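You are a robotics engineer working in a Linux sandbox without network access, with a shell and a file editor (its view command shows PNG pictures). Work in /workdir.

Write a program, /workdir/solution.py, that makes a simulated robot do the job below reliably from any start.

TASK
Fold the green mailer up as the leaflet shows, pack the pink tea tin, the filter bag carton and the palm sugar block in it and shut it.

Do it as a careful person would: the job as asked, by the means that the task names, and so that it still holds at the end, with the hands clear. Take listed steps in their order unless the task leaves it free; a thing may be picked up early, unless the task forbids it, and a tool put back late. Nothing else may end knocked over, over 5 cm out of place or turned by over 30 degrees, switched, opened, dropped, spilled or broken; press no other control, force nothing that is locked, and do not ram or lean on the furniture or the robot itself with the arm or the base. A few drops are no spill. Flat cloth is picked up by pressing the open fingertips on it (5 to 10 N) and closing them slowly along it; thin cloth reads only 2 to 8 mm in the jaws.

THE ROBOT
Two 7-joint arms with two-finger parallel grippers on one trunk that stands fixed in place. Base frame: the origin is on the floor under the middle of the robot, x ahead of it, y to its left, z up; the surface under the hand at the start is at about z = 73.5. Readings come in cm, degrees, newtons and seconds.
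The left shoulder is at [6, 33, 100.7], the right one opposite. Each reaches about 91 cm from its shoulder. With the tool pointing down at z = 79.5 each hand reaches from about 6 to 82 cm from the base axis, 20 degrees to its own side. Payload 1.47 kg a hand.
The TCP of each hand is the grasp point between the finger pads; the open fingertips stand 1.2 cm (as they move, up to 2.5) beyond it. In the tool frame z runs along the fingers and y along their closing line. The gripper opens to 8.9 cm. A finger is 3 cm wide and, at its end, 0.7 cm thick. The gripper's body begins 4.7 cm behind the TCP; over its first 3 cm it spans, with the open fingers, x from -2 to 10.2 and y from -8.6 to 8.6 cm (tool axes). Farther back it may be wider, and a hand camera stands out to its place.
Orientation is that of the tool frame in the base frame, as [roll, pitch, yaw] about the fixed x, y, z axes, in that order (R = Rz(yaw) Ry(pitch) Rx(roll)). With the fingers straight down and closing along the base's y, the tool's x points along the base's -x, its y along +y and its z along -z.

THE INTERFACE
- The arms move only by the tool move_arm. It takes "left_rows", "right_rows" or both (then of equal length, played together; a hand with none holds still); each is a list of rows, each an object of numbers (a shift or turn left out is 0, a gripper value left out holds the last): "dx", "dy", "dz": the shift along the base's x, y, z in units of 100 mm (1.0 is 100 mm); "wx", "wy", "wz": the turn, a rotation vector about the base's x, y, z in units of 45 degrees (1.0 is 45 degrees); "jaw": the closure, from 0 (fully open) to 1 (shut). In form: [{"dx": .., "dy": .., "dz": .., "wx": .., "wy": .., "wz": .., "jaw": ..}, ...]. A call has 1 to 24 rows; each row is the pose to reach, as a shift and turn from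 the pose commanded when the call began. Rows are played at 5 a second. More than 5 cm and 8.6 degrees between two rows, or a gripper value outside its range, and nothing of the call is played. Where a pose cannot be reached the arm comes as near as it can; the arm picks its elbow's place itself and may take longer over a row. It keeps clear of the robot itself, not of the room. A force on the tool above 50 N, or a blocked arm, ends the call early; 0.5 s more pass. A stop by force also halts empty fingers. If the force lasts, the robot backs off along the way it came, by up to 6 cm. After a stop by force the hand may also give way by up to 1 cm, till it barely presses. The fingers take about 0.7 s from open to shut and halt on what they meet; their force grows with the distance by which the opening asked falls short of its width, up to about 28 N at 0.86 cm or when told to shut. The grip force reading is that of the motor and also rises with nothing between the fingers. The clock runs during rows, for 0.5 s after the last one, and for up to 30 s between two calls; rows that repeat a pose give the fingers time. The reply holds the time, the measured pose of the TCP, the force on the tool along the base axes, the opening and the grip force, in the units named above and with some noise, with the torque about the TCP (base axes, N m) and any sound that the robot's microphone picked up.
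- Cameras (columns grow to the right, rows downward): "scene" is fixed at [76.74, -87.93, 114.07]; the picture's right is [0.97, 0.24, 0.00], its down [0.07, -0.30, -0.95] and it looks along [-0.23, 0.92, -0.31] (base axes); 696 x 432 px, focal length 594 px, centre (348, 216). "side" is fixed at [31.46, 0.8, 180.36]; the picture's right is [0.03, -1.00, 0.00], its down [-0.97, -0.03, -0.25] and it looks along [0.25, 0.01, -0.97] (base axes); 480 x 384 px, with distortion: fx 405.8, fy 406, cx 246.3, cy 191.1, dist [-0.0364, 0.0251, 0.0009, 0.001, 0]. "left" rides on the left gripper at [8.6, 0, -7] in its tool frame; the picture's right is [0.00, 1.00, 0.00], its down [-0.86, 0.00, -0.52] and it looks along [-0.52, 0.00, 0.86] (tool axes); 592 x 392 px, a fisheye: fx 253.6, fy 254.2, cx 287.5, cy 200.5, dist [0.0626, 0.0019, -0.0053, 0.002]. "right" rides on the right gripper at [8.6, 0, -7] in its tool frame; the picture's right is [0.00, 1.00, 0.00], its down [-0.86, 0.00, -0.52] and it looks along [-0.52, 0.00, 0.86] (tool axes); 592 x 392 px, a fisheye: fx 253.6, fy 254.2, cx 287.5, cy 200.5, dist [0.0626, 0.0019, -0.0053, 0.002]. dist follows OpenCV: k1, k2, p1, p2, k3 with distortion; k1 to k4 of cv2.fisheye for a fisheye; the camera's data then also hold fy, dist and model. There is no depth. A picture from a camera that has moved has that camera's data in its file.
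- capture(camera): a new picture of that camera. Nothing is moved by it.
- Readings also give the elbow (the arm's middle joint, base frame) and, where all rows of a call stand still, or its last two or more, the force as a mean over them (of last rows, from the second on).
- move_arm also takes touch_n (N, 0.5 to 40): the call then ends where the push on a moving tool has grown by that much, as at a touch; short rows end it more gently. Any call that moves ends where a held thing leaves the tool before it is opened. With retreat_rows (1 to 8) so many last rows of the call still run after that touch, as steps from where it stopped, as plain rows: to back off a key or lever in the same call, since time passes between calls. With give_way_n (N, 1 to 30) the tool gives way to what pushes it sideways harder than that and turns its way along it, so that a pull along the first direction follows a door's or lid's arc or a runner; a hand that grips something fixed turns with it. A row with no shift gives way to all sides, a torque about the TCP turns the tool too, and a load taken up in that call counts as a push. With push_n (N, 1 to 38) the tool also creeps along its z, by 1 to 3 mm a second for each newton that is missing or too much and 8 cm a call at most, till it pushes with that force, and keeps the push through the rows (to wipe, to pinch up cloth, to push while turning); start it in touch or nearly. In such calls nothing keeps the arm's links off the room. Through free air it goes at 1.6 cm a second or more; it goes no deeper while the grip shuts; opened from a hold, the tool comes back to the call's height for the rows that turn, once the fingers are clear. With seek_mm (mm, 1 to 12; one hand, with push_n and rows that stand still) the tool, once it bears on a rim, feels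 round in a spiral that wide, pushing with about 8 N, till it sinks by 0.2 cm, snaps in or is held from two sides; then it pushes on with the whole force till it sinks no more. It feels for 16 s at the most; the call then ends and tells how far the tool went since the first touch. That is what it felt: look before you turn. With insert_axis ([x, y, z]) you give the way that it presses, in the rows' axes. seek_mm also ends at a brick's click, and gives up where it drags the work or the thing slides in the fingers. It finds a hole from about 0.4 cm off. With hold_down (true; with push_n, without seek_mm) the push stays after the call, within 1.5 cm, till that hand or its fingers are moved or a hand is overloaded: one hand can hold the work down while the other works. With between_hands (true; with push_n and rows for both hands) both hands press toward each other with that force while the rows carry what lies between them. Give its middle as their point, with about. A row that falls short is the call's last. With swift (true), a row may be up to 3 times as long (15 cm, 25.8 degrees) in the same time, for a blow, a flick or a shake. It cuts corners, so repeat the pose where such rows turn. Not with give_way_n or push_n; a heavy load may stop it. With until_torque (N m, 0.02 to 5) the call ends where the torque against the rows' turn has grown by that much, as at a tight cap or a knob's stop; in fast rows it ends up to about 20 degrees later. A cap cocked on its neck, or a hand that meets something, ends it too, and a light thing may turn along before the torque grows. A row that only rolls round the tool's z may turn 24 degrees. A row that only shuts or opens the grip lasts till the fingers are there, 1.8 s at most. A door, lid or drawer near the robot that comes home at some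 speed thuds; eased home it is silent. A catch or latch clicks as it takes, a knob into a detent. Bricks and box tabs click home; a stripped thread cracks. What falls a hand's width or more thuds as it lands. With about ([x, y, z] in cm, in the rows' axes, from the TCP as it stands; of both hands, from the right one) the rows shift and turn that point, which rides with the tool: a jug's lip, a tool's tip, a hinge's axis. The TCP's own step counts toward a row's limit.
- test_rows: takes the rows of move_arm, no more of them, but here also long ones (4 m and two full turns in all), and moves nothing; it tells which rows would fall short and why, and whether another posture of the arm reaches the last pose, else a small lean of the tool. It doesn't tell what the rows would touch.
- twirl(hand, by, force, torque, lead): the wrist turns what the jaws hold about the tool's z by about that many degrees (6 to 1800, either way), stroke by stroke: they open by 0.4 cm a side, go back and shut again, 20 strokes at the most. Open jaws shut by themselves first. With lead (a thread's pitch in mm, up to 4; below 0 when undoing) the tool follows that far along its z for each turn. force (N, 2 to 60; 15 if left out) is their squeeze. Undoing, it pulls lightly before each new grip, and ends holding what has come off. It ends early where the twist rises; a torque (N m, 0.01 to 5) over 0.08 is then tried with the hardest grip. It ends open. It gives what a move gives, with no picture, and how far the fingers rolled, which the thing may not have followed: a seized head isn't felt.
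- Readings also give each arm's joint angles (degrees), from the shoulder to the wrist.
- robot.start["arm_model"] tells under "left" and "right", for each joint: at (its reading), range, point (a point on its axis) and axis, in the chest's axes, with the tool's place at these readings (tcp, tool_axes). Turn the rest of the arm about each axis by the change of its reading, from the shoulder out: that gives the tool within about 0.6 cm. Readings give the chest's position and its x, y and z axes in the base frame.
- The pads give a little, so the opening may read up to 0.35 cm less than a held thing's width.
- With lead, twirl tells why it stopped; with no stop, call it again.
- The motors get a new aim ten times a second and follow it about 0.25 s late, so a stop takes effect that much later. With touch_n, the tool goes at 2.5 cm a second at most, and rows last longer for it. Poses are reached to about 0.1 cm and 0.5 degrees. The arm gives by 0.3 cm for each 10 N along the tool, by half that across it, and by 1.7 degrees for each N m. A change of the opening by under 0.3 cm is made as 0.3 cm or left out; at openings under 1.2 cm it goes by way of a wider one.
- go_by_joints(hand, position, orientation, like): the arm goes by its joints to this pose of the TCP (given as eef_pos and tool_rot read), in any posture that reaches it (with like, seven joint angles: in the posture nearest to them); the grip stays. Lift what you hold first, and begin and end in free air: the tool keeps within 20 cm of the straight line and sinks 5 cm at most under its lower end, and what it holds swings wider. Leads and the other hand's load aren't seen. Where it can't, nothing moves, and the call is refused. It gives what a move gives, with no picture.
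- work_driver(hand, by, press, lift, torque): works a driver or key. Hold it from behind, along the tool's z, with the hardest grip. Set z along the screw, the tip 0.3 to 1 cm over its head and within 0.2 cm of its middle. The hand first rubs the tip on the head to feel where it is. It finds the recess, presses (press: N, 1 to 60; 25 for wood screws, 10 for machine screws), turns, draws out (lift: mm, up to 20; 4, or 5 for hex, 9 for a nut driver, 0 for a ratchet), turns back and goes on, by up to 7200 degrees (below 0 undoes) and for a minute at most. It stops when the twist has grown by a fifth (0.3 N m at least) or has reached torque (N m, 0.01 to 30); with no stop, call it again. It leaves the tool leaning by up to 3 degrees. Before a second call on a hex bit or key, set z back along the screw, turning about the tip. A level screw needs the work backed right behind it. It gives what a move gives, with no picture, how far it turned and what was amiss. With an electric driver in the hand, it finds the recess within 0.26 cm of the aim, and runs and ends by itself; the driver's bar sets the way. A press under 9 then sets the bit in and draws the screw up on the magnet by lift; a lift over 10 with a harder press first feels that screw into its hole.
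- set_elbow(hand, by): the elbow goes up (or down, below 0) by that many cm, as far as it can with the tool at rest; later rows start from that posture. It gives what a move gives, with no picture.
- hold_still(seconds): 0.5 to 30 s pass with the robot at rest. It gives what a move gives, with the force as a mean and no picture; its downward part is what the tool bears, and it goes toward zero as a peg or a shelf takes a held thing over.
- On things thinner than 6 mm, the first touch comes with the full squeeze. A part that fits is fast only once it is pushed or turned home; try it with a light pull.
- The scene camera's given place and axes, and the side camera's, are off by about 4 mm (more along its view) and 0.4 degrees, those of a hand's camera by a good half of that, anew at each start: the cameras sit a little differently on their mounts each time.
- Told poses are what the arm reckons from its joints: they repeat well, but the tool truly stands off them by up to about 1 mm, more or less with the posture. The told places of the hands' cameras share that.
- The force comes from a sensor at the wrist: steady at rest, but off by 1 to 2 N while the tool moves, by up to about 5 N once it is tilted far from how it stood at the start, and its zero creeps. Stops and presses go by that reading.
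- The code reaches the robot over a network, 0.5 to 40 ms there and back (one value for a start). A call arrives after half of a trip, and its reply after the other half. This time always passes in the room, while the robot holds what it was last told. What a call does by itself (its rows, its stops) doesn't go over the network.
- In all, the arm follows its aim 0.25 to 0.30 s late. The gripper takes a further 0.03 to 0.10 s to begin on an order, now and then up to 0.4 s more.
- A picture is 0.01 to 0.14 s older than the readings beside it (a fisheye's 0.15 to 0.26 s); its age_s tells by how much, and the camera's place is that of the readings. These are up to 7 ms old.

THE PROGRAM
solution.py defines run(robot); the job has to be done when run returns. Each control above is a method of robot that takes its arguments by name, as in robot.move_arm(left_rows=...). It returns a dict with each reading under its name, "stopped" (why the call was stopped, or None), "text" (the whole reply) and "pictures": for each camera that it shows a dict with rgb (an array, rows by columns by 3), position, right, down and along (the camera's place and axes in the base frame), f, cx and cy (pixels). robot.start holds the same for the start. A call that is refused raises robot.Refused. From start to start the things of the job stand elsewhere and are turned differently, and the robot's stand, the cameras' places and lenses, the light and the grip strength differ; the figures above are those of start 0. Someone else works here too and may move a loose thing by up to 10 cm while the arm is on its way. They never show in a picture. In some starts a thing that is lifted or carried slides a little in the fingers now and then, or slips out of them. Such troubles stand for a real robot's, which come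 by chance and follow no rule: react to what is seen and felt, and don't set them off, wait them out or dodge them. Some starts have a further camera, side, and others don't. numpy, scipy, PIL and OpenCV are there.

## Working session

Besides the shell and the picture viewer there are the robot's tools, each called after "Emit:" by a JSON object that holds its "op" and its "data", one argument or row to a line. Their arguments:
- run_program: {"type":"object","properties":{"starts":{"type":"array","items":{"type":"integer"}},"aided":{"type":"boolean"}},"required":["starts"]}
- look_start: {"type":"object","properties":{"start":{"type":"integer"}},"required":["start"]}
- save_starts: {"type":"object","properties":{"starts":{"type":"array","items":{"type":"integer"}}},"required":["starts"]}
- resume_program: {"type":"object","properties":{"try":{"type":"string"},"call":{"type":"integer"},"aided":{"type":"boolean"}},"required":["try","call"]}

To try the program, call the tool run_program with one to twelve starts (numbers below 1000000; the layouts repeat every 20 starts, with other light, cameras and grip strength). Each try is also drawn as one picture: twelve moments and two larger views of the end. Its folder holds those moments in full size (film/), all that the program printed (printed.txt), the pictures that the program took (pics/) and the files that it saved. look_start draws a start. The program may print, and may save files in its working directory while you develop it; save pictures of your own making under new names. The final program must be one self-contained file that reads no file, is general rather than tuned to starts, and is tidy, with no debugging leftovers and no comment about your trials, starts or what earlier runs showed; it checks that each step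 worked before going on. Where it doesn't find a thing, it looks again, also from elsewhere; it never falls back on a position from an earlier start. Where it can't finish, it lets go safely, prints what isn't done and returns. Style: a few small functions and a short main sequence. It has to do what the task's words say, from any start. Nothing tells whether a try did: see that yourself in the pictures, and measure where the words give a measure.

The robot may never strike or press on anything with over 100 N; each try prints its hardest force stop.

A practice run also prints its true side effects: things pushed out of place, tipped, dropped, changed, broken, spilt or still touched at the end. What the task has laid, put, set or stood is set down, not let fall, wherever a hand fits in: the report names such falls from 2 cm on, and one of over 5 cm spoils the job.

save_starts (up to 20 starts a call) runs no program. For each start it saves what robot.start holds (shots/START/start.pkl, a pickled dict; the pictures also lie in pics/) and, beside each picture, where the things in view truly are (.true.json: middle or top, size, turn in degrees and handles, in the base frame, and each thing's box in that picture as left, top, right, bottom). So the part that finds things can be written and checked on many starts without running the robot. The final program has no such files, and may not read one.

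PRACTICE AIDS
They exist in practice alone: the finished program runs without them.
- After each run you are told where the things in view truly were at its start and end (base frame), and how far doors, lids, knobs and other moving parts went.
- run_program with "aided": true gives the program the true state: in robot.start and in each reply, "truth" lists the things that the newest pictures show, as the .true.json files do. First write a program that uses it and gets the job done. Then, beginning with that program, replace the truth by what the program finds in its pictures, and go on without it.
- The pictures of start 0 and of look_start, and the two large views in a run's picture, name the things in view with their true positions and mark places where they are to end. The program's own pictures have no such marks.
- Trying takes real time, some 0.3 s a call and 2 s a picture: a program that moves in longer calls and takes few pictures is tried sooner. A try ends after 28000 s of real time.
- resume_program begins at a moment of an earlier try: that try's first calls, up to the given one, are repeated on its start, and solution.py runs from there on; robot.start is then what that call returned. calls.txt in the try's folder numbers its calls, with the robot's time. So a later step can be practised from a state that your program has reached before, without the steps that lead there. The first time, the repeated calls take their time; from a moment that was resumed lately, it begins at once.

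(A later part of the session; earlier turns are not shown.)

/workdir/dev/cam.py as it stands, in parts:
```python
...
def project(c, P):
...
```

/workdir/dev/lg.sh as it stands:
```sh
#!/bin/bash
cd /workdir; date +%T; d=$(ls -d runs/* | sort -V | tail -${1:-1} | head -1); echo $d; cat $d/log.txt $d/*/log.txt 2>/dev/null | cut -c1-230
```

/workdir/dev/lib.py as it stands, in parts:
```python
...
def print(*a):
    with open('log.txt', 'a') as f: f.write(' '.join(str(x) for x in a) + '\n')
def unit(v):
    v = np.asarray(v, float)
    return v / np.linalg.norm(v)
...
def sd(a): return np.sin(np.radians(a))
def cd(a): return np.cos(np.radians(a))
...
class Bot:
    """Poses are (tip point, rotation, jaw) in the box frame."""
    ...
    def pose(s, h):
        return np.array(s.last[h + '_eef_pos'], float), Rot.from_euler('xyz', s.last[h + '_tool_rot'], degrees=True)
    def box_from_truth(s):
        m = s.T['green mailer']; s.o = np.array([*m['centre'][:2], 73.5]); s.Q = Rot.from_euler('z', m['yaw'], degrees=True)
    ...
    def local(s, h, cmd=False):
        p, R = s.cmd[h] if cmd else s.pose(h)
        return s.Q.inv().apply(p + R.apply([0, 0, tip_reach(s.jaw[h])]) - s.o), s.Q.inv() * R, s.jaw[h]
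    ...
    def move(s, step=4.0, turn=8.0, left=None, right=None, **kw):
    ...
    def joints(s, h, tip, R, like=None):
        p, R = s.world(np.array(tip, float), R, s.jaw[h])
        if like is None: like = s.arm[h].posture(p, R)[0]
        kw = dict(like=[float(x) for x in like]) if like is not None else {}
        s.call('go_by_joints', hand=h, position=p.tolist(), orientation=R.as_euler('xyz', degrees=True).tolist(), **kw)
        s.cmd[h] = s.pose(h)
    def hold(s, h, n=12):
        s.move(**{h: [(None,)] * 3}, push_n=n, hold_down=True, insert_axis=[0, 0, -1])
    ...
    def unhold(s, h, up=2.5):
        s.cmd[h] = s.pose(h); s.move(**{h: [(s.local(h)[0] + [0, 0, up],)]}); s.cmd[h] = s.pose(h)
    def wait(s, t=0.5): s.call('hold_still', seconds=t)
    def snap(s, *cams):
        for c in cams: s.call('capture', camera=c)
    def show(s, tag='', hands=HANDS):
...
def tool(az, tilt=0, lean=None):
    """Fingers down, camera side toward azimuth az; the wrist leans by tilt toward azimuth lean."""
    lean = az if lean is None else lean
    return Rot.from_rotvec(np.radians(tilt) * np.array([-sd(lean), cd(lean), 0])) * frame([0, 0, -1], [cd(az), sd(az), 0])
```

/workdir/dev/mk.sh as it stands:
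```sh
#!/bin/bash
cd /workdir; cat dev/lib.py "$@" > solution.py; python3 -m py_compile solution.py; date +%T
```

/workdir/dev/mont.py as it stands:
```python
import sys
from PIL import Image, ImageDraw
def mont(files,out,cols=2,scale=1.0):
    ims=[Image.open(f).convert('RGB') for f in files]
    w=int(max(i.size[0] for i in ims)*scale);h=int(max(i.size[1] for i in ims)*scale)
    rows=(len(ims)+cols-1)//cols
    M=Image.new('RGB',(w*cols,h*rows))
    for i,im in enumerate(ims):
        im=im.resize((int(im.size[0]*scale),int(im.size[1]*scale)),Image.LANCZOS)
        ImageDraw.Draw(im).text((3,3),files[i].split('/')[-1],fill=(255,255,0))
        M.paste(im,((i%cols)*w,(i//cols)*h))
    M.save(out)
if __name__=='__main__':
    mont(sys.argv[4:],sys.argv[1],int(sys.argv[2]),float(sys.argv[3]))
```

View /tmp/a.png

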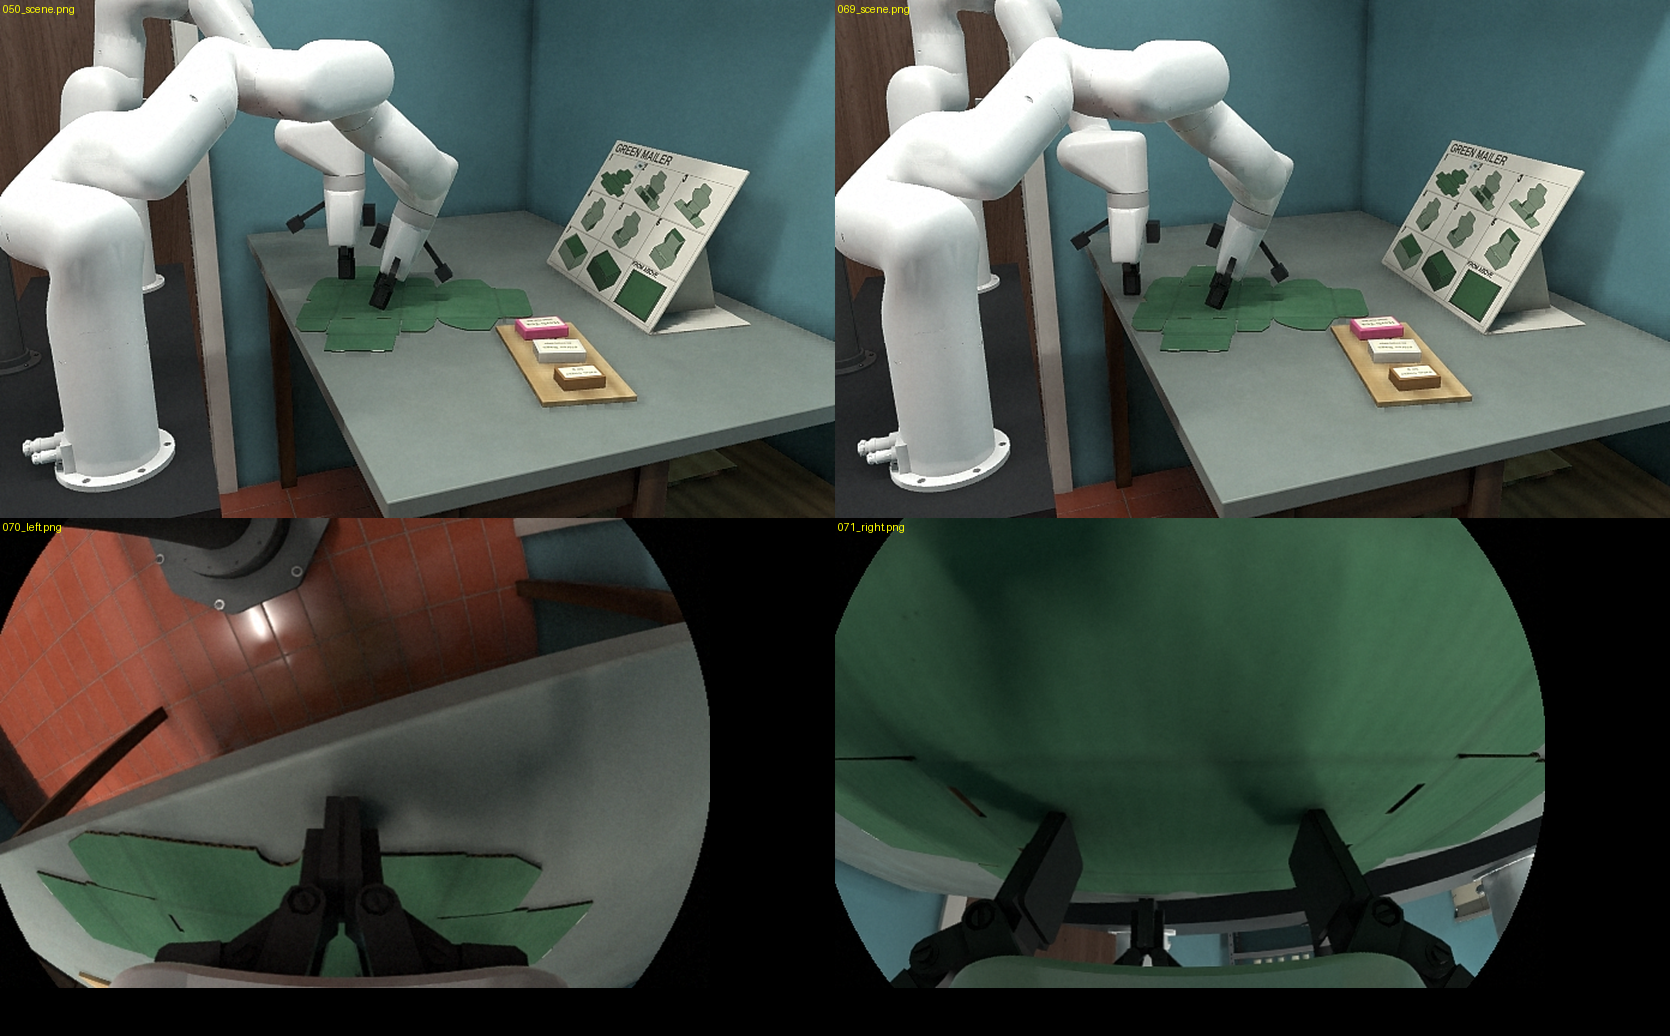

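```bash
cd /workdir; cat >> dev/lib.py <<'E'
def cam_pose(pos, along, down):
    """Tip point and rotation (open fingers) that put a hand camera at pos."""
    a = unit(along); d = np.array(down, float); d = unit(d - a * (d @ a)); r = np.cross(d, a)
    Ct = np.array([[0, 1, 0], [-0.8557, 0, -0.5175], [-0.5175, 0, 0.8557]]).T
    R = Rot.from_matrix(np.column_stack([r, d, a]) @ np.linalg.inv(Ct))
    return np.array(pos) - R.apply([8.6, 0, -7 - 1.2]), R
E
cat > dev/e5.py <<'E'
def run(robot):
    import json
    b = Bot(robot); out = []
    b.joints('left', [45, 18, 88], tool(0))
    b.joints('right', *cam_pose([45, -14, 99], [0, 1, 0], [0, 0, -1]))
    for az, jaw in ((0, 0), (0, 1), (-90, 1), (-90, 0), (-90, 0.25), (-90, 0.55), (90, 1)):
        b.move(left=[([45, 18, 88], tool(az), jaw)]); b.wait(1); b.snap('right')
        p, R = b.pose('left'); out.append([p.tolist(), R.as_matrix().tolist(), jaw, b.last['left_opening'], b.last['left_joint angles']]); print(out[-1][2:])
    b.joints('right', *cam_pose([45, 2, 91], [0, 1, 0], [0, 0, -1]))
    for az, jaw in ((90, 1), (90, 0), (0, 1)):
        b.move(left=[([45, 18, 88], tool(az), jaw)]); b.wait(1); b.snap('right')
        p, R = b.pose('left'); out.append([p.tolist(), R.as_matrix().tolist(), jaw, b.last['left_opening']])
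    json.dump(out, open('poses.json', 'w'))
E
dev/mk.sh dev/e5.py
```

```text
14:44:58
```

Emit:
{"op": "run_program", "data": {
  "starts": [11]
}}

```text
start 11: the program crashed; ended at 4 s after 2 calls; force stops 0; side effects: none; picture: runs/013_start11/film.png
truly, at the start (base frame, cm): green mailer middle [60.5, 26.4, 73.6], turned -99.0 degrees; pink tea tin middle [56.9, -26.9, 75.4], turned 3.0 degrees; green mailer inside top [60.9, 26.3, 73.8], turned -99.0 degrees; filter bag carton middle [57.1, -17.9, 75.3], turned -6.0 degrees; palm sugar block middle [57.3, -8.9, 75.3], turned 2.0 degrees; green mailer front wall middle [51.6, 27.8, 73.6], turned to 0.0 degrees (shut 90.0, open 0.0); green mailer right front ear middle [49.8, 16.4, 73.6], turned to -0.0 degrees (shut 90.0, open 0.0); order board middle [57.1, -17.9, 73.9], turned -1.0 degrees; green mailer left front ear middle [53.6, 39.3, 73.6], turned to -0.0 degrees (shut 90.0, open 0.0); green mailer right outer wall middle [58.5, 14.0, 73.6], turned to -0.0 degrees (shut 90.0, open 0.0); green mailer right wall top middle [57.9, 10.6, 73.6], turned to 0.0 degrees (shut 90.0, open 0.0); green mailer right inner wall middle [57.3, 7.2, 73.6], turned to 0.0 degrees (shut 90.0, open 0.0); green mailer left outer wall middle [62.6, 38.7, 73.6], turned to -0.0 degrees (shut 90.0, open 0.0); green mailer left wall top middle [63.1, 42.1, 73.6], turned to 0.0 degrees (shut 90.0, open 0.0); green mailer back wall middle [69.5, 24.9, 73.6], turned to -0.0 degrees (shut 90.0, open 0.0); green mailer right back ear middle [67.4, 13.4, 73.6], turned to 0.0 degrees (shut 90.0, open 0.0)
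truly, at the end (base frame, cm): green mailer middle [60.5, 26.4, 73.6], turned -99.0 degrees; pink tea tin middle [56.9, -26.9, 75.4], turned 3.0 degrees; green mailer inside top [60.9, 26.3, 73.8], turned -99.0 degrees; filter bag carton middle [57.1, -17.9, 75.3], turned -6.0 degrees; palm sugar block middle [57.3, -8.9, 75.3], turned 2.0 degrees; green mailer right front ear middle [49.8, 16.4, 73.6], turned to -0.0 degrees (shut 90.0, open 0.0); green mailer front wall middle [51.6, 27.8, 73.6], turned to 0.0 degrees (shut 90.0, open 0.0); green mailer right outer wall middle [58.5, 14.0, 73.6], turned to -0.0 degrees (shut 90.0, open 0.0); green mailer right wall top middle [57.9, 10.6, 73.6], turned to 0.0 degrees (shut 90.0, open 0.0); green mailer right inner wall middle [57.3, 7.2, 73.6], turned to 0.0 degrees (shut 90.0, open 0.0); green mailer right back ear middle [67.4, 13.4, 73.6], turned to 0.0 degrees (shut 90.0, open 0.0); green mailer left front ear middle [53.6, 39.3, 73.6], turned to -0.0 degrees (shut 90.0, open 0.0); green mailer back wall middle [69.5, 24.9, 73.6], turned to -0.0 degrees (shut 90.0, open 0.0); green mailer left outer wall middle [62.6, 38.7, 73.6], turned to -0.0 degrees (shut 90.0, open 0.0); green mailer left wall top middle [63.1, 42.1, 73.6], turned to 0.0 degrees (shut 90.0, open 0.0); order board middle [57.1, -17.9, 73.9], turned -1.0 degrees
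truly, parts that move: green mailer front wall turns from 90 (shut) to 0 (open) degrees: 0 at the start, 0 to 0 on the way, 0 at the end; green mailer right front ear turns from 90 (shut) to 0 (open) degrees: -0 at the start, -0 to -0 on the way, -0 at the end; green mailer left front ear turns from 90 (shut) to 0 (open) degrees: -0 at the start, -0 to -0 on the way, -0 at the end; green mailer right outer wall turns from 90 (shut) to 0 (open) degrees: -0 at the start, -0 to -0 on the way, -0 at the end; green mailer right wall top turns from 90 (shut) to 0 (open) degrees: 0 at the start, 0 to 0 on the way, 0 at the end; green mailer right inner wall turns from 90 (shut) to 0 (open) degrees: 0 at the start, 0 to 0 on the way, 0 at the end; green mailer left outer wall turns from 90 (shut) to 0 (open) degrees: -0 at the start, -0 to -0 on the way, -0 at the end; green mailer left wall top turns from 90 (shut) to 0 (open) degrees: 0 at the start, 0 to 0 on the way, 0 at the end
Traceback (most recent call last):
  File "solution.py", line 154, in run
    b.joints('right', *cam_pose([45, -14, 99], [0, 1, 0], [0, 0, -1]))
    ~~~~~~~~^^^^^^^^^^^^^^^^^^^^^^^^^^^^^^^^^^^^^^^^^^^^^^^^^^^^^^^^^^
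  File "solution.py", line 120, in joints
    s.call('go_by_joints', hand=h, position=p.tolist(), orientation=R.as_euler('xyz', degrees=True).tolist(), **kw)
    ~~~~~~^^^^^^^^^^^^^^^^^^^^^^^^^^^^^^^^^^^^^^^^^^^^^^^^^^^^^^^^^^^^^^^^^^^^^^^^^^^^^^^^^^^^^^^^^^^^^^^^^^^^^^^^^
  File "solution.py", line 67, in call
    s.last = {**s.last, 'stopped': None, **getattr(s.r, name)(**kw)}; s.note(); s.n += 1
                                           ~~~~~~~~~~~~~~~~~~^^^^^^
Refused: it found no way there; nothing moved
```

```bash
cd /workdir; dev/lg.sh; cat > dev/grect.py <<'E'
import sys,json,glob; sys.path.insert(0,'dev')
from cam import *
from PIL import Image
d=sorted(glob.glob('runs/013*'))[-1]
fs=sorted(glob.glob(d+'/pics/*_right.png'))[1:]; P=json.load(open(d+'/poses.json'))
outs=[]
for k,axis in ((1,0),(2,1),(3,1)):
    p,R=np.array(P[k][0]),np.array(P[k][1]); S=22
    a,z=np.meshgrid(np.arange(-13*S,13*S)/S,np.arange(-34*S,5*S)/S)
    W=p+a[...,None]*R[:,axis]+z[...,None]*R[:,2]
    c=json.load(open(fs[k][:-3]+'json')); im=np.array(Image.open(fs[k]).convert('RGB'))
    uv=project(c,W.reshape(-1,3)).reshape(*a.shape,2).astype(np.float32)
    A=cv2.remap(im,uv[...,0],uv[...,1],cv2.INTER_CUBIC); A=(255*(A/255.)**0.55).astype(np.uint8)
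    for g in range(-12,13,2): cv2.line(A,((g+13)*S,0),((g+13)*S,A.shape[0]),(255,120,120) if g else (255,255,0),1); cv2.putText(A,str(g),((g+13)*S+2,12),0,0.4,(255,255,0))
    for g in range(-34,5,2): cv2.line(A,(0,(g+34)*S),(A.shape[1],(g+34)*S),(255,120,120) if g else (255,255,0),1); cv2.putText(A,str(g),(2,(g+34)*S-2),0,0.4,(255,255,0))
    outs.append(A)
Image.fromarray(np.hstack(outs)).save('/tmp/a.png')
E
python3 dev/grect.py
```

```text
14:45:13
runs/013_start11Traceback (most recent call last):
  File "/workdir/dev/grect.py", line 5, in <module>
    fs=sorted(glob.glob(d+'/pics/*_right.png'))[1:]; P=json.load(open(d+'/poses.json'))
                                                                 ~~~~^^^^^^^^^^^^^^^^^
FileNotFoundError: [Errno 2] No such file or directory: 'runs/013_start11/poses.json'
```

View /tmp/a.png

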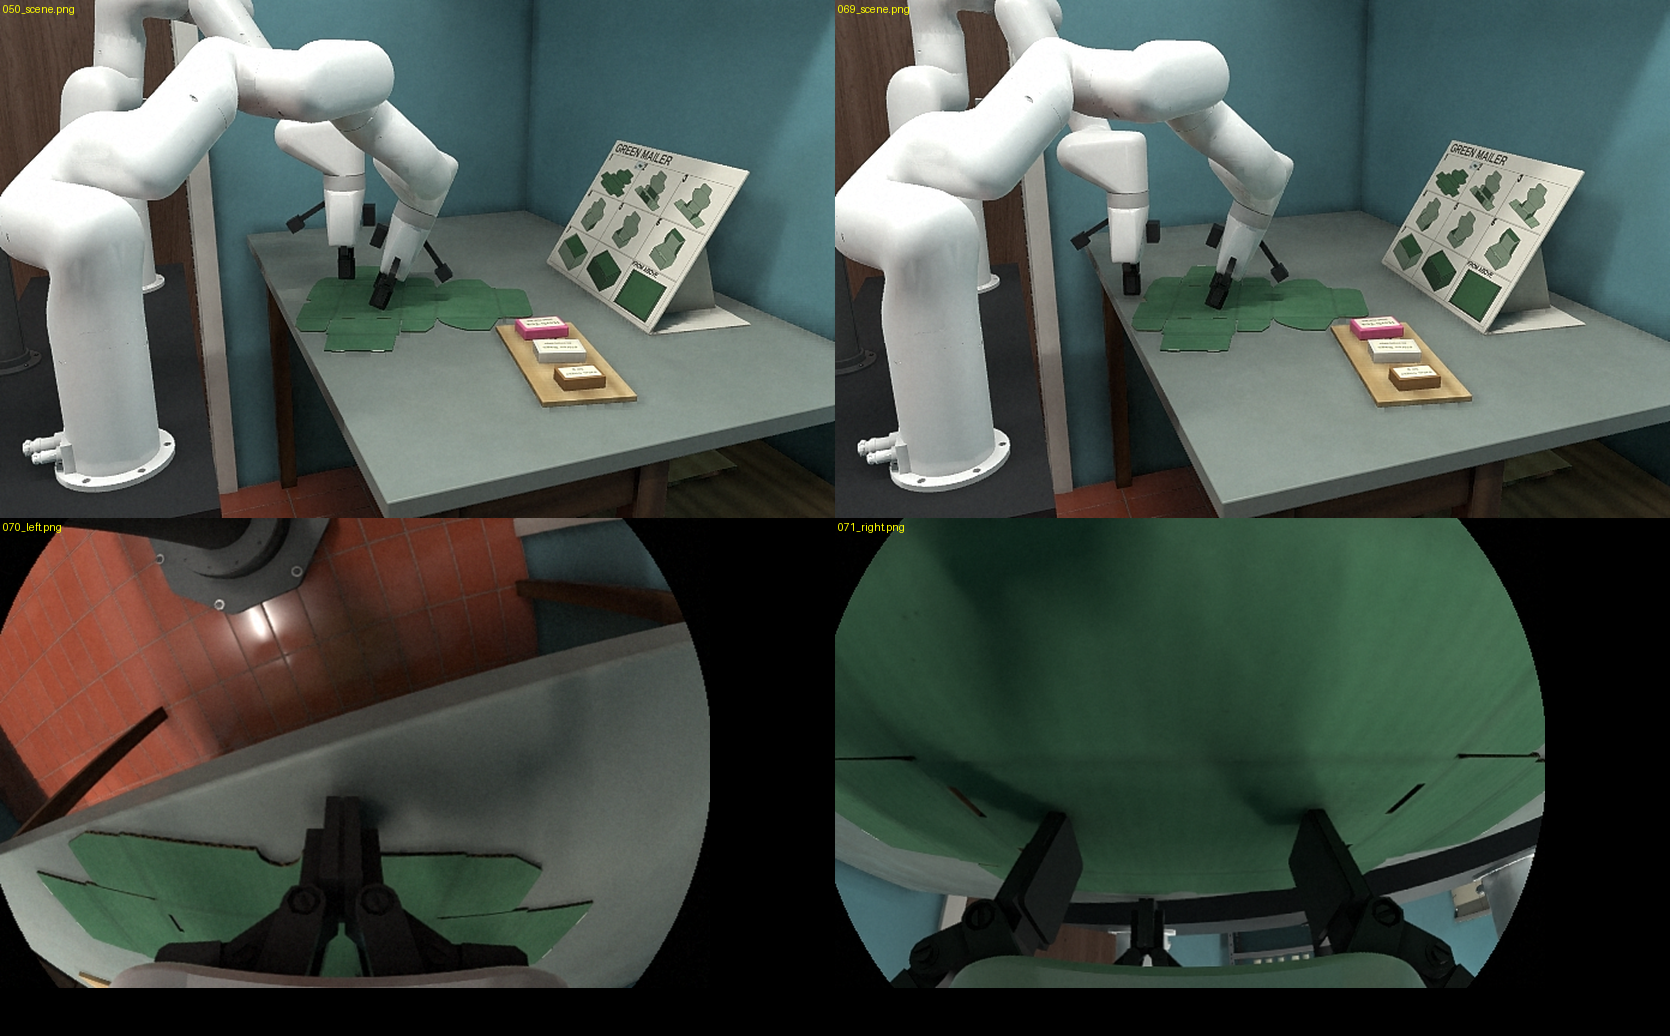

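```bash
cd /workdir; cat > dev/e5.py <<'E'
def run(robot):
    import json
    b = Bot(robot); out = []; A = 30
    d = np.array([cd(A), sd(A), 0]); c = np.array([66, 16, 92.])
    b.joints('left', c, tool(A - 90))
    for dist, z, seq in ((30, 8, ((-90, 0), (-90, 1), (-180, 1), (-180, 0), (-180, 0.25), (-180, 0.55), (0, 1))), (19, 0, ((0, 1), (0, 0), (-90, 1)))):
        b.joints('right', *cam_pose(c - d * dist + [0, 0, z], d + [0, 0, -0.2], [0, 0, 1]))
        for az, jaw in seq:
            b.move(left=[(c, tool(A + (az - 90 * 0) * 0.5 + b.az0 * 0.5 if False else A + az), jaw)] if abs(az - getattr(b, 'az', -90)) < 179 else [(c, tool(A - 90), jaw), (c, tool(A + az), jaw)]); b.az = az; b.wait(1); b.snap('right')
            p, R = b.pose('left'); out.append([p.tolist(), R.as_matrix().tolist(), jaw, b.last['left_opening'], b.last['left_joint angles']]); print(out[-1][2:])
    json.dump(out, open('poses.json', 'w'))
E
dev/mk.sh dev/e5.py; sed -i "s/runs\/013/runs\/014/" dev/grect.py; rm /tmp/a.png
```

```text
14:45:31
```

Emit:
{"op": "run_program", "data": {
  "starts": [11]
}}

```text
start 11: the program ran to its end; ended at 43 s after 34 calls; force stops 0; side effects: none; picture: runs/014_start11/film.png
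truly, at the start (base frame, cm): green mailer middle [60.5, 26.4, 73.6], turned -99.0 degrees; pink tea tin middle [56.9, -26.9, 75.4], turned 3.0 degrees; green mailer inside top [60.9, 26.3, 73.8], turned -99.0 degrees; filter bag carton middle [57.1, -17.9, 75.3], turned -6.0 degrees; palm sugar block middle [57.3, -8.9, 75.3], turned 2.0 degrees; green mailer front wall middle [51.6, 27.8, 73.6], turned to 0.0 degrees (shut 90.0, open 0.0); green mailer right front ear middle [49.8, 16.4, 73.6], turned to -0.0 degrees (shut 90.0, open 0.0); order board middle [57.1, -17.9, 73.9], turned -1.0 degrees; green mailer left front ear middle [53.6, 39.3, 73.6], turned to -0.0 degrees (shut 90.0, open 0.0); green mailer right outer wall middle [58.5, 14.0, 73.6], turned to -0.0 degrees (shut 90.0, open 0.0); green mailer right wall top middle [57.9, 10.6, 73.6], turned to 0.0 degrees (shut 90.0, open 0.0); green mailer right inner wall middle [57.3, 7.2, 73.6], turned to 0.0 degrees (shut 90.0, open 0.0); green mailer left outer wall middle [62.6, 38.7, 73.6], turned to -0.0 degrees (shut 90.0, open 0.0); green mailer left wall top middle [63.1, 42.1, 73.6], turned to 0.0 degrees (shut 90.0, open 0.0); green mailer back wall middle [69.5, 24.9, 73.6], turned to -0.0 degrees (shut 90.0, open 0.0); green mailer right back ear middle [67.4, 13.4, 73.6], turned to 0.0 degrees (shut 90.0, open 0.0)
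truly, at the end (base frame, cm): green mailer middle [60.5, 26.4, 73.6], turned -99.0 degrees; pink tea tin middle [56.9, -26.9, 75.4], turned 3.0 degrees; green mailer inside top [60.9, 26.3, 73.8], turned -99.0 degrees; filter bag carton middle [57.1, -17.9, 75.3], turned -6.0 degrees; palm sugar block middle [57.3, -8.9, 75.3], turned 2.0 degrees; green mailer right wall top middle [57.9, 10.6, 73.6], turned to 0.0 degrees (shut 90.0, open 0.0); green mailer right outer wall middle [58.5, 14.0, 73.6], turned to -0.0 degrees (shut 90.0, open 0.0); green mailer right inner wall middle [57.3, 7.2, 73.6], turned to 0.0 degrees (shut 90.0, open 0.0); green mailer right back ear middle [67.4, 13.4, 73.6], turned to 0.0 degrees (shut 90.0, open 0.0); green mailer right front ear middle [49.8, 16.4, 73.6], turned to -0.0 degrees (shut 90.0, open 0.0); green mailer back wall middle [69.5, 24.9, 73.6], turned to -0.0 degrees (shut 90.0, open 0.0); green mailer right lid wing middle [76.6, 13.0, 73.6], turned to 0.0 degrees (shut 90.0, open 0.0); green mailer lid middle [78.2, 23.4, 73.6], turned to -0.0 degrees (shut 90.0, open 0.0); green mailer front wall middle [51.6, 27.8, 73.6], turned to 0.0 degrees (shut 90.0, open 0.0); green mailer left back ear middle [71.2, 36.4, 73.6], turned to 0.0 degrees (shut 90.0, open 0.0); green mailer tuck flap middle [86.6, 22.0, 73.6], turned to -0.0 degrees (shut 90.0, open 0.0)
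truly, parts that move: green mailer front wall turns from 90 (shut) to 0 (open) degrees: 0 at the start, 0 to 0 on the way, 0 at the end; green mailer right front ear turns from 90 (shut) to 0 (open) degrees: -0 at the start, -0 to -0 on the way, -0 at the end; green mailer left front ear turns from 90 (shut) to 0 (open) degrees: -0 at the start, -0 to -0 on the way, -0 at the end; green mailer right outer wall turns from 90 (shut) to 0 (open) degrees: -0 at the start, -0 to -0 on the way, -0 at the end; green mailer right wall top turns from 90 (shut) to 0 (open) degrees: 0 at the start, 0 to 0 on the way, 0 at the end; green mailer right inner wall turns from 90 (shut) to 0 (open) degrees: 0 at the start, 0 to 0 on the way, 0 at the end; green mailer left outer wall turns from 90 (shut) to 0 (open) degrees: -0 at the start, -0 to -0 on the way, -0 at the end; green mailer left wall top turns from 90 (shut) to 0 (open) degrees: 0 at the start, 0 to 0 on the way, 0 at the end
```

```bash
cd /workdir; dev/lg.sh; python3 dev/grect.py
```

```text
14:46:01
runs/014_start11
[0, 8.89, [15.3, 31.6, 0.6, 79.3, -0.2, 68.7, -43.9]]
[1, 0.0, [15.3, 31.2, 0.6, 77.9, -0.2, 70.5, -43.8]]
[1, 0.0, [4.1, 32.4, 16.2, 77.2, -8.7, 71.5, -129.2]]
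[0, 8.89, [4.0, 32.7, 16.2, 78.9, -8.8, 69.5, -129.0]]
[0.25, 6.68, [4.0, 32.5, 16.2, 78.2, -8.7, 70.5, -129.1]]
[0.55, 4.0, [4.0, 32.3, 16.3, 77.5, -8.7, 71.3, -129.1]]
[1, 0.0, [24.2, 32.1, -11.6, 77.0, 6.5, 71.6, 42.4]]
[1, 0.0, [24.1, 32.1, -11.6, 77.0, 6.5, 71.6, 42.3]]
[0, 8.89, [24.2, 32.5, -11.5, 78.5, 6.6, 69.6, 42.2]]
[1, 0.0, [15.0, 31.4, 1.1, 77.7, -0.6, 70.7, -43.7]]
```

View /tmp/a.png

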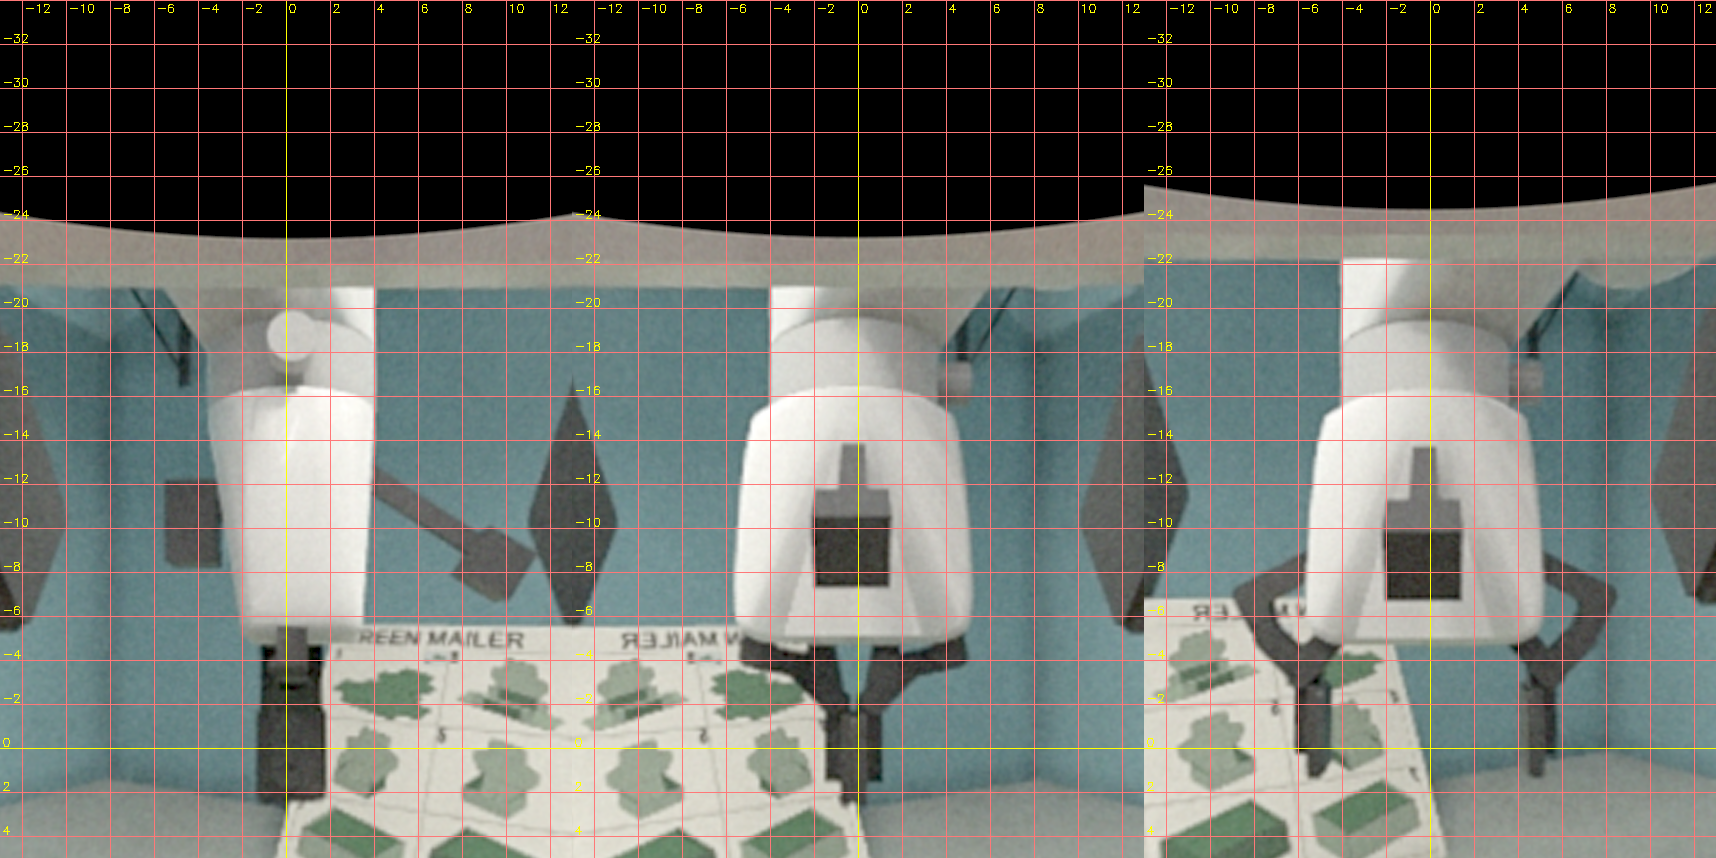

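```bash
cd /workdir
cat > dev/e3.py <<'E'
def run(robot):
    b = Bot(robot); b.box_from_truth()
    b.joints('right', [8, 3, 25], tool(90, 30))
    u = -3.2
    b.move(left=[([u, -14.6, 20], tool(-88), 1)], right=[([0, -2, 6], None, 0)])
    b.snap('scene')
    b.move(left=[([u, -14.6, 0.6],)], right=[([-2, -3.2, 1.2],)])
    b.hold('right', 26); b.show('press')
    b.move(left=[([u, -14.6, -0.6],)], step=0.2, touch_n=2)
    p = b.local('left')[0] + [0, 0, 0.1]
    b.move(left=[(p,), (p + [0, 0.05, 0],)]); b.move(left=[(p + [0, 1.8, 0],)], step=0.15, touch_n=3); b.show('edge')
    p = b.local('left')[0]; pre = 1.1
    b.move(left=[(p + [0, pre, 0.1],)], step=0.3); b.show('pre')
    b.move(left=[(p + [0, pre + 6.3 * (1 - cd(a)), 0.3 + 6.3 * sd(a)],) for a in np.arange(4, 16.01, 4)]); b.show('arc')
    for a in (20, 25, 30, 35, 40, 45):
        b.move(left=[(p + [0, pre + 6.3 * (1 - cd(a)), 0.3 + 6.3 * sd(min(a, 30))],)], step=0.4); b.show('arc', ['left'])
    b.move(left=[(p + [0, 0, 1],), (p + [0, -1, 0.4],)]); b.show('free')
    if b.T['front wall']['now'] < 5: return
    b.box_from_truth(); b.cmd['left'] = b.pose('left')
    for a in (45, 70, 90, 110, 130, 150):
        if a == 130:
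            b.unhold('right'); b.move(right=[([0, 0.5, 2.5],), ([0, 0.5, 1.2],)]); b.hold('right', 26)
        b.box_from_truth()
        path = []
        for t in np.linspace(10, a, 12):
            k = np.clip((t - 30) / 2, 0, 25); R = tool(-88, k)
            if t <= 90 + k: r = 6.3; c = np.array([u, -5.9 - r * cd(t) - 0.15 * sd(t), 0.15 + r * sd(t) - 0.15 * cd(t)]); d = min(2.0, (c[2] - 0.3 - 3 * sd(k)) / cd(k)); c = c + R.apply([1.5, 0, max(d, 0)])
            else: r = 4.5; c = np.array([u, -5.9 - r * cd(t) - 0.15 * sd(t), 0.15 + r * sd(t) - 0.15 * cd(t)]) + R.apply([1.5, 0, 0])
            path.append((c, R))
        b.move(left=[([u, -14.3, 0.3],)] + path, step=1); b.wait(); b.show(f'fold {a}', ['left'])
        if a == 130: b.snap('scene')
        b.move(left=path[::-1][:11] + [([u, -14.3, 0.5], tool(-88))], step=2); b.show('free', ['left']); b.wait(3); b.show('3s', ['left'])
    b.wait(30); b.show('30s'); b.snap('scene', 'left', 'right')
E
dev/mk.sh dev/e3.py
```

```text
14:46:49
```

Emit:
{"op": "run_program", "data": {
  "starts": [5],
  "aided": true
}}

```text
start 5: the program ran to its end; ended at 23 s after 17 calls; force stops 0; side effects: mailer is still touched; picture: runs/015_start5/film.png
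truly, at the start (base frame, cm): green mailer middle [47.3, 8.8, 73.6], turned -111.0 degrees; pink tea tin middle [69.1, -17.5, 75.4], turned 171.0 degrees; green mailer inside top [47.7, 8.6, 73.8], turned -111.0 degrees; filter bag carton middle [67.1, -26.3, 75.3], turned 162.0 degrees; palm sugar block middle [65.2, -35.0, 75.3], turned 170.0 degrees; green mailer front wall middle [38.9, 12.0, 73.6], turned to 0.0 degrees (shut 90.0, open 0.0); green mailer back wall middle [55.8, 5.5, 73.6], turned to -0.0 degrees (shut 90.0, open 0.0); green mailer right outer wall middle [42.8, -2.9, 73.6], turned to -0.0 degrees (shut 90.0, open 0.0); green mailer right front ear middle [34.8, 1.1, 73.6], turned to -0.0 degrees (shut 90.0, open 0.0); green mailer left outer wall middle [51.8, 20.4, 73.6], turned to -0.0 degrees (shut 90.0, open 0.0); green mailer left front ear middle [43.1, 22.8, 73.6], turned to -0.0 degrees (shut 90.0, open 0.0); green mailer right back ear middle [51.5, -5.3, 73.6], turned to 0.0 degrees (shut 90.0, open 0.0); green mailer right wall top middle [41.6, -6.2, 73.6], turned to 0.0 degrees (shut 90.0, open 0.0); green mailer left back ear middle [59.8, 16.4, 73.6], turned to 0.0 degrees (shut 90.0, open 0.0); green mailer left wall top middle [53.0, 23.7, 73.6], turned to 0.0 degrees (shut 90.0, open 0.0); green mailer right inner wall middle [40.4, -9.4, 73.6], turned to 0.0 degrees (shut 90.0, open 0.0)
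truly, at the end (base frame, cm): green mailer middle [47.7, 8.8, 73.6], turned -111.0 degrees; pink tea tin middle [69.1, -17.5, 75.4], turned 171.0 degrees; green mailer inside top [48.1, 8.6, 73.8], turned -111.0 degrees; filter bag carton middle [67.1, -26.3, 75.3], turned 162.0 degrees; palm sugar block middle [65.2, -35.0, 75.3], turned 170.0 degrees; green mailer front wall middle [39.3, 12.1, 73.7], turned to 0.1 degrees (shut 90.0, open 0.0); green mailer left outer wall middle [52.3, 20.4, 73.7], turned to 0.1 degrees (shut 90.0, open 0.0); green mailer left front ear middle [43.7, 22.9, 73.7], turned to 0.2 degrees (shut 90.0, open 0.0); green mailer back wall middle [56.2, 5.5, 73.6], turned to 0.0 degrees (shut 90.0, open 0.0); green mailer left wall top middle [53.6, 23.7, 73.7], turned to -0.0 degrees (shut 90.0, open 0.0); green mailer left back ear middle [60.3, 16.4, 73.7], turned to 0.2 degrees (shut 90.0, open 0.0); green mailer right outer wall middle [43.2, -2.8, 73.7], turned to 0.8 degrees (shut 90.0, open 0.0); green mailer right front ear middle [35.2, 1.2, 73.7], turned to 0.0 degrees (shut 90.0, open 0.0); green mailer left inner wall middle [54.8, 26.9, 73.7], turned to -0.0 degrees (shut 90.0, open 0.0); green mailer right back ear middle [51.8, -5.3, 73.7], turned to 0.0 degrees (shut 90.0, open 0.0); green mailer right wall top middle [41.9, -6.1, 73.7], turned to -0.1 degrees (shut 90.0, open 0.0)
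truly, parts that move: green mailer front wall turns from 90 (shut) to 0 (open) degrees: 0 at the start, 0 to 0.2 on the way, 0.1 at the end; green mailer back wall turns from 90 (shut) to 0 (open) degrees: -0 at the start, -0 to -0 on the way, 0 at the end; green mailer right outer wall turns from 90 (shut) to 0 (open) degrees: -0 at the start, -0 to 0.8 on the way, 0.8 at the end; green mailer right front ear turns from 90 (shut) to 0 (open) degrees: -0 at the start, -0 to -0 on the way, 0 at the end; green mailer left outer wall turns from 90 (shut) to 0 (open) degrees: -0 at the start, -0 to 0.1 on the way, 0.1 at the end; green mailer left front ear turns from 90 (shut) to 0 (open) degrees: -0 at the start, -0 to 0.2 on the way, 0.2 at the end; green mailer right back ear turns from 90 (shut) to 0 (open) degrees: 0 at the start, 0 to 0 on the way, 0 at the end; green mailer right wall top turns from 90 (shut) to 0 (open) degrees: 0 at the start, -0.1 to 0 on the way, -0.1 at the end
```

```bash
cd /workdir; dev/lg.sh
```

```text
14:47:17
runs/015_start5
#5 10s press: L[-3.19,-14.67,0.59] F[-0.2,0.2,-0.2] R[-2.21,-3.11,1.03] F[8.4,-3.5,23.9] | box 0.0,0.0,0.1 y0 t0 | 
   ! 6 stopped in row 5 (left hand): touch
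   ! 8 stopped in row 8 (left hand): touch
#8 14s edge: L[-3.17,-13.70,0.07] F[-0.1,-0.0,-0.2] R[-2.25,-3.11,1.02] F[8.7,-3.7,25.7] | box 0.0,0.0,0.1 y0 t0 | 
#9 16s pre: L[-3.28,-13.32,0.03] F[-2.1,-10.8,2.4] R[-2.38,-2.89,0.96] F[4.4,-0.9,25.1] | box -0.1,0.4,0.1 y0 t0 | ROW=0.8
#10 17s arc: L[-3.17,-12.36,2.06] F[-0.2,0.3,-0.1] R[-2.39,-2.84,0.95] F[3.6,-0.8,24.7] | box -0.1,0.4,0.1 y0 t0 | ROW=0.8
#11 18s arc: L[-3.22,-12.18,2.50] F[0.2,-0.0,-0.3] | box -0.1,0.4,0.1 y0 t0 | ROW=0.8
#12 19s arc: L[-3.17,-11.98,3.04] F[0.1,0.1,-0.3] | box -0.1,0.4,0.1 y0 t0 | ROW=0.8
#13 20s arc: L[-3.23,-11.75,3.54] F[0.4,0.3,-0.4] | box -0.1,0.4,0.1 y0 t0 | ROW=0.8
#14 21s arc: L[-3.13,-11.44,3.55] F[0.1,0.1,-0.2] | box -0.1,0.4,0.1 y0 t0 | ROW=0.8
#15 22s arc: L[-3.24,-11.06,3.56] F[0.3,0.3,-0.2] | box -0.1,0.4,0.1 y0 t0 | ROW=0.8
#16 22s arc: L[-3.18,-10.69,3.57] F[-0.0,0.1,-0.2] | box -0.1,0.4,0.1 y0 t0 | ROW=0.8
#17 23s free: L[-3.20,-14.71,0.56] F[0.1,0.1,-0.2] R[-2.39,-2.84,0.95] F[4.1,-0.6,24.8] | box -0.1,0.4,0.1 y0 t0 | ROW=0.8
```

```bash
cd /workdir; cat >> dev/lib.py <<'E'
UP = np.array([0, 0, 1.])
def az_of(e): return np.degrees(np.arctan2(e[1], e[0]))
def edge_lift(b, h, hinge, e, L, pre, to, log=False):
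    hinge = np.array([*hinge, 0.]); e = np.array([*e, 0.]); R = tool(az_of(e))
    a = hinge + e * (L + 2.4)
    b.move(**{h: [(a + UP * 4, R, 1), (a + UP * 0.6,)]}); b.cmd[h] = b.pose(h)
    b.move(**{h: [(a - UP * 0.6, R)]}, step=0.2, touch_n=2)
    p = b.local(h)[0] + UP * 0.1
    b.move(**{h: [(p,), (p - e * 0.05,)]}); b.move(**{h: [(p - e * 1.8,)]}, step=0.15, touch_n=2.5); b.show('edge', [h])
    p = b.local(h)[0]
    b.move(**{h: [(p - e * pre + UP * 0.05,)]}, step=0.3); b.show('pre', [h])
    path = [(p - e * (pre + L * (1 - cd(t))) + UP * (0.15 + L * sd(min(t, 35))),) for t in np.arange(2.5, to + 0.1, 2.5)]
    if log:
        for i in range(0, len(path), 2): b.move(**{h: path[i:i + 2]}); b.show('arc', [h])
    else: b.move(**{h: path}); b.show('arc', [h])
def fold_path(hinge, e, L, t0, t1, r2=None, kmax=25):
    hinge = np.array([*hinge, 0.15]); e = np.array([*e, 0.]); path = []; r2 = r2 or L - 1.8
    for t in np.linspace(t0, t1, int(abs(t1 - t0) / 8) + 2):
        k = np.clip((t - 30) / 2, 0, kmax); R = tool(az_of(e), k)
        pt = lambda r: hinge + e * (r * cd(t) + 0.15 * sd(t)) + UP * (r * sd(t) - 0.15 * cd(t))
        if t <= 90 + k: c = pt(L); d = min(L - r2, (c[2] - 0.3 - 3 * sd(k)) / cd(k)); c = c + R.apply([1.5, 0, max(d, 0)])
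        else: c = pt(r2) + R.apply([1.5, 0, 0])
        path.append((c, R))
    return path
E
cat > dev/e6.py <<'E'
def run(robot):
    b = Bot(robot); b.box_from_truth()
    b.joints('right', [8, -3, 25], tool(10, 30))
    b.move(left=[([-17, -8.3, 20], tool(180), 1)], right=[([-5, -8.5, 6], None, 1)])
    b.snap('scene', 'side')
    b.move(right=[([-4.5, -8.5, 1.2],)])
    b.hold('right', 22); b.show('press')
    edge_lift(b, 'left', [-9, -8.3], [-1, 0], 5.25, 0.7, 45, True)
    out = [-16.2, -8.3, 0.4]
    b.move(left=[(out,)], step=1); b.show('free')
    if b.T['left front ear']['now'] < 3: return
    for a in (70, 90, 110, 130, 150, 165):
        b.box_from_truth(); b.cmd['left'] = b.pose('left')
        path = fold_path([-9, -8.3], [-1, 0], 5.25, 10, a)
        b.move(left=path, step=1); b.wait(); b.show(f'fold {a}', ['left'])
        b.move(left=path[::-1] + [(out, tool(180))], step=2); b.show('free', ['left']); b.wait(3); b.show('3s', ['left'])
    b.wait(30); b.show('30s'); b.snap('scene', 'left', 'right')
E
dev/mk.sh dev/e6.py
```

```text
14:48:36
```

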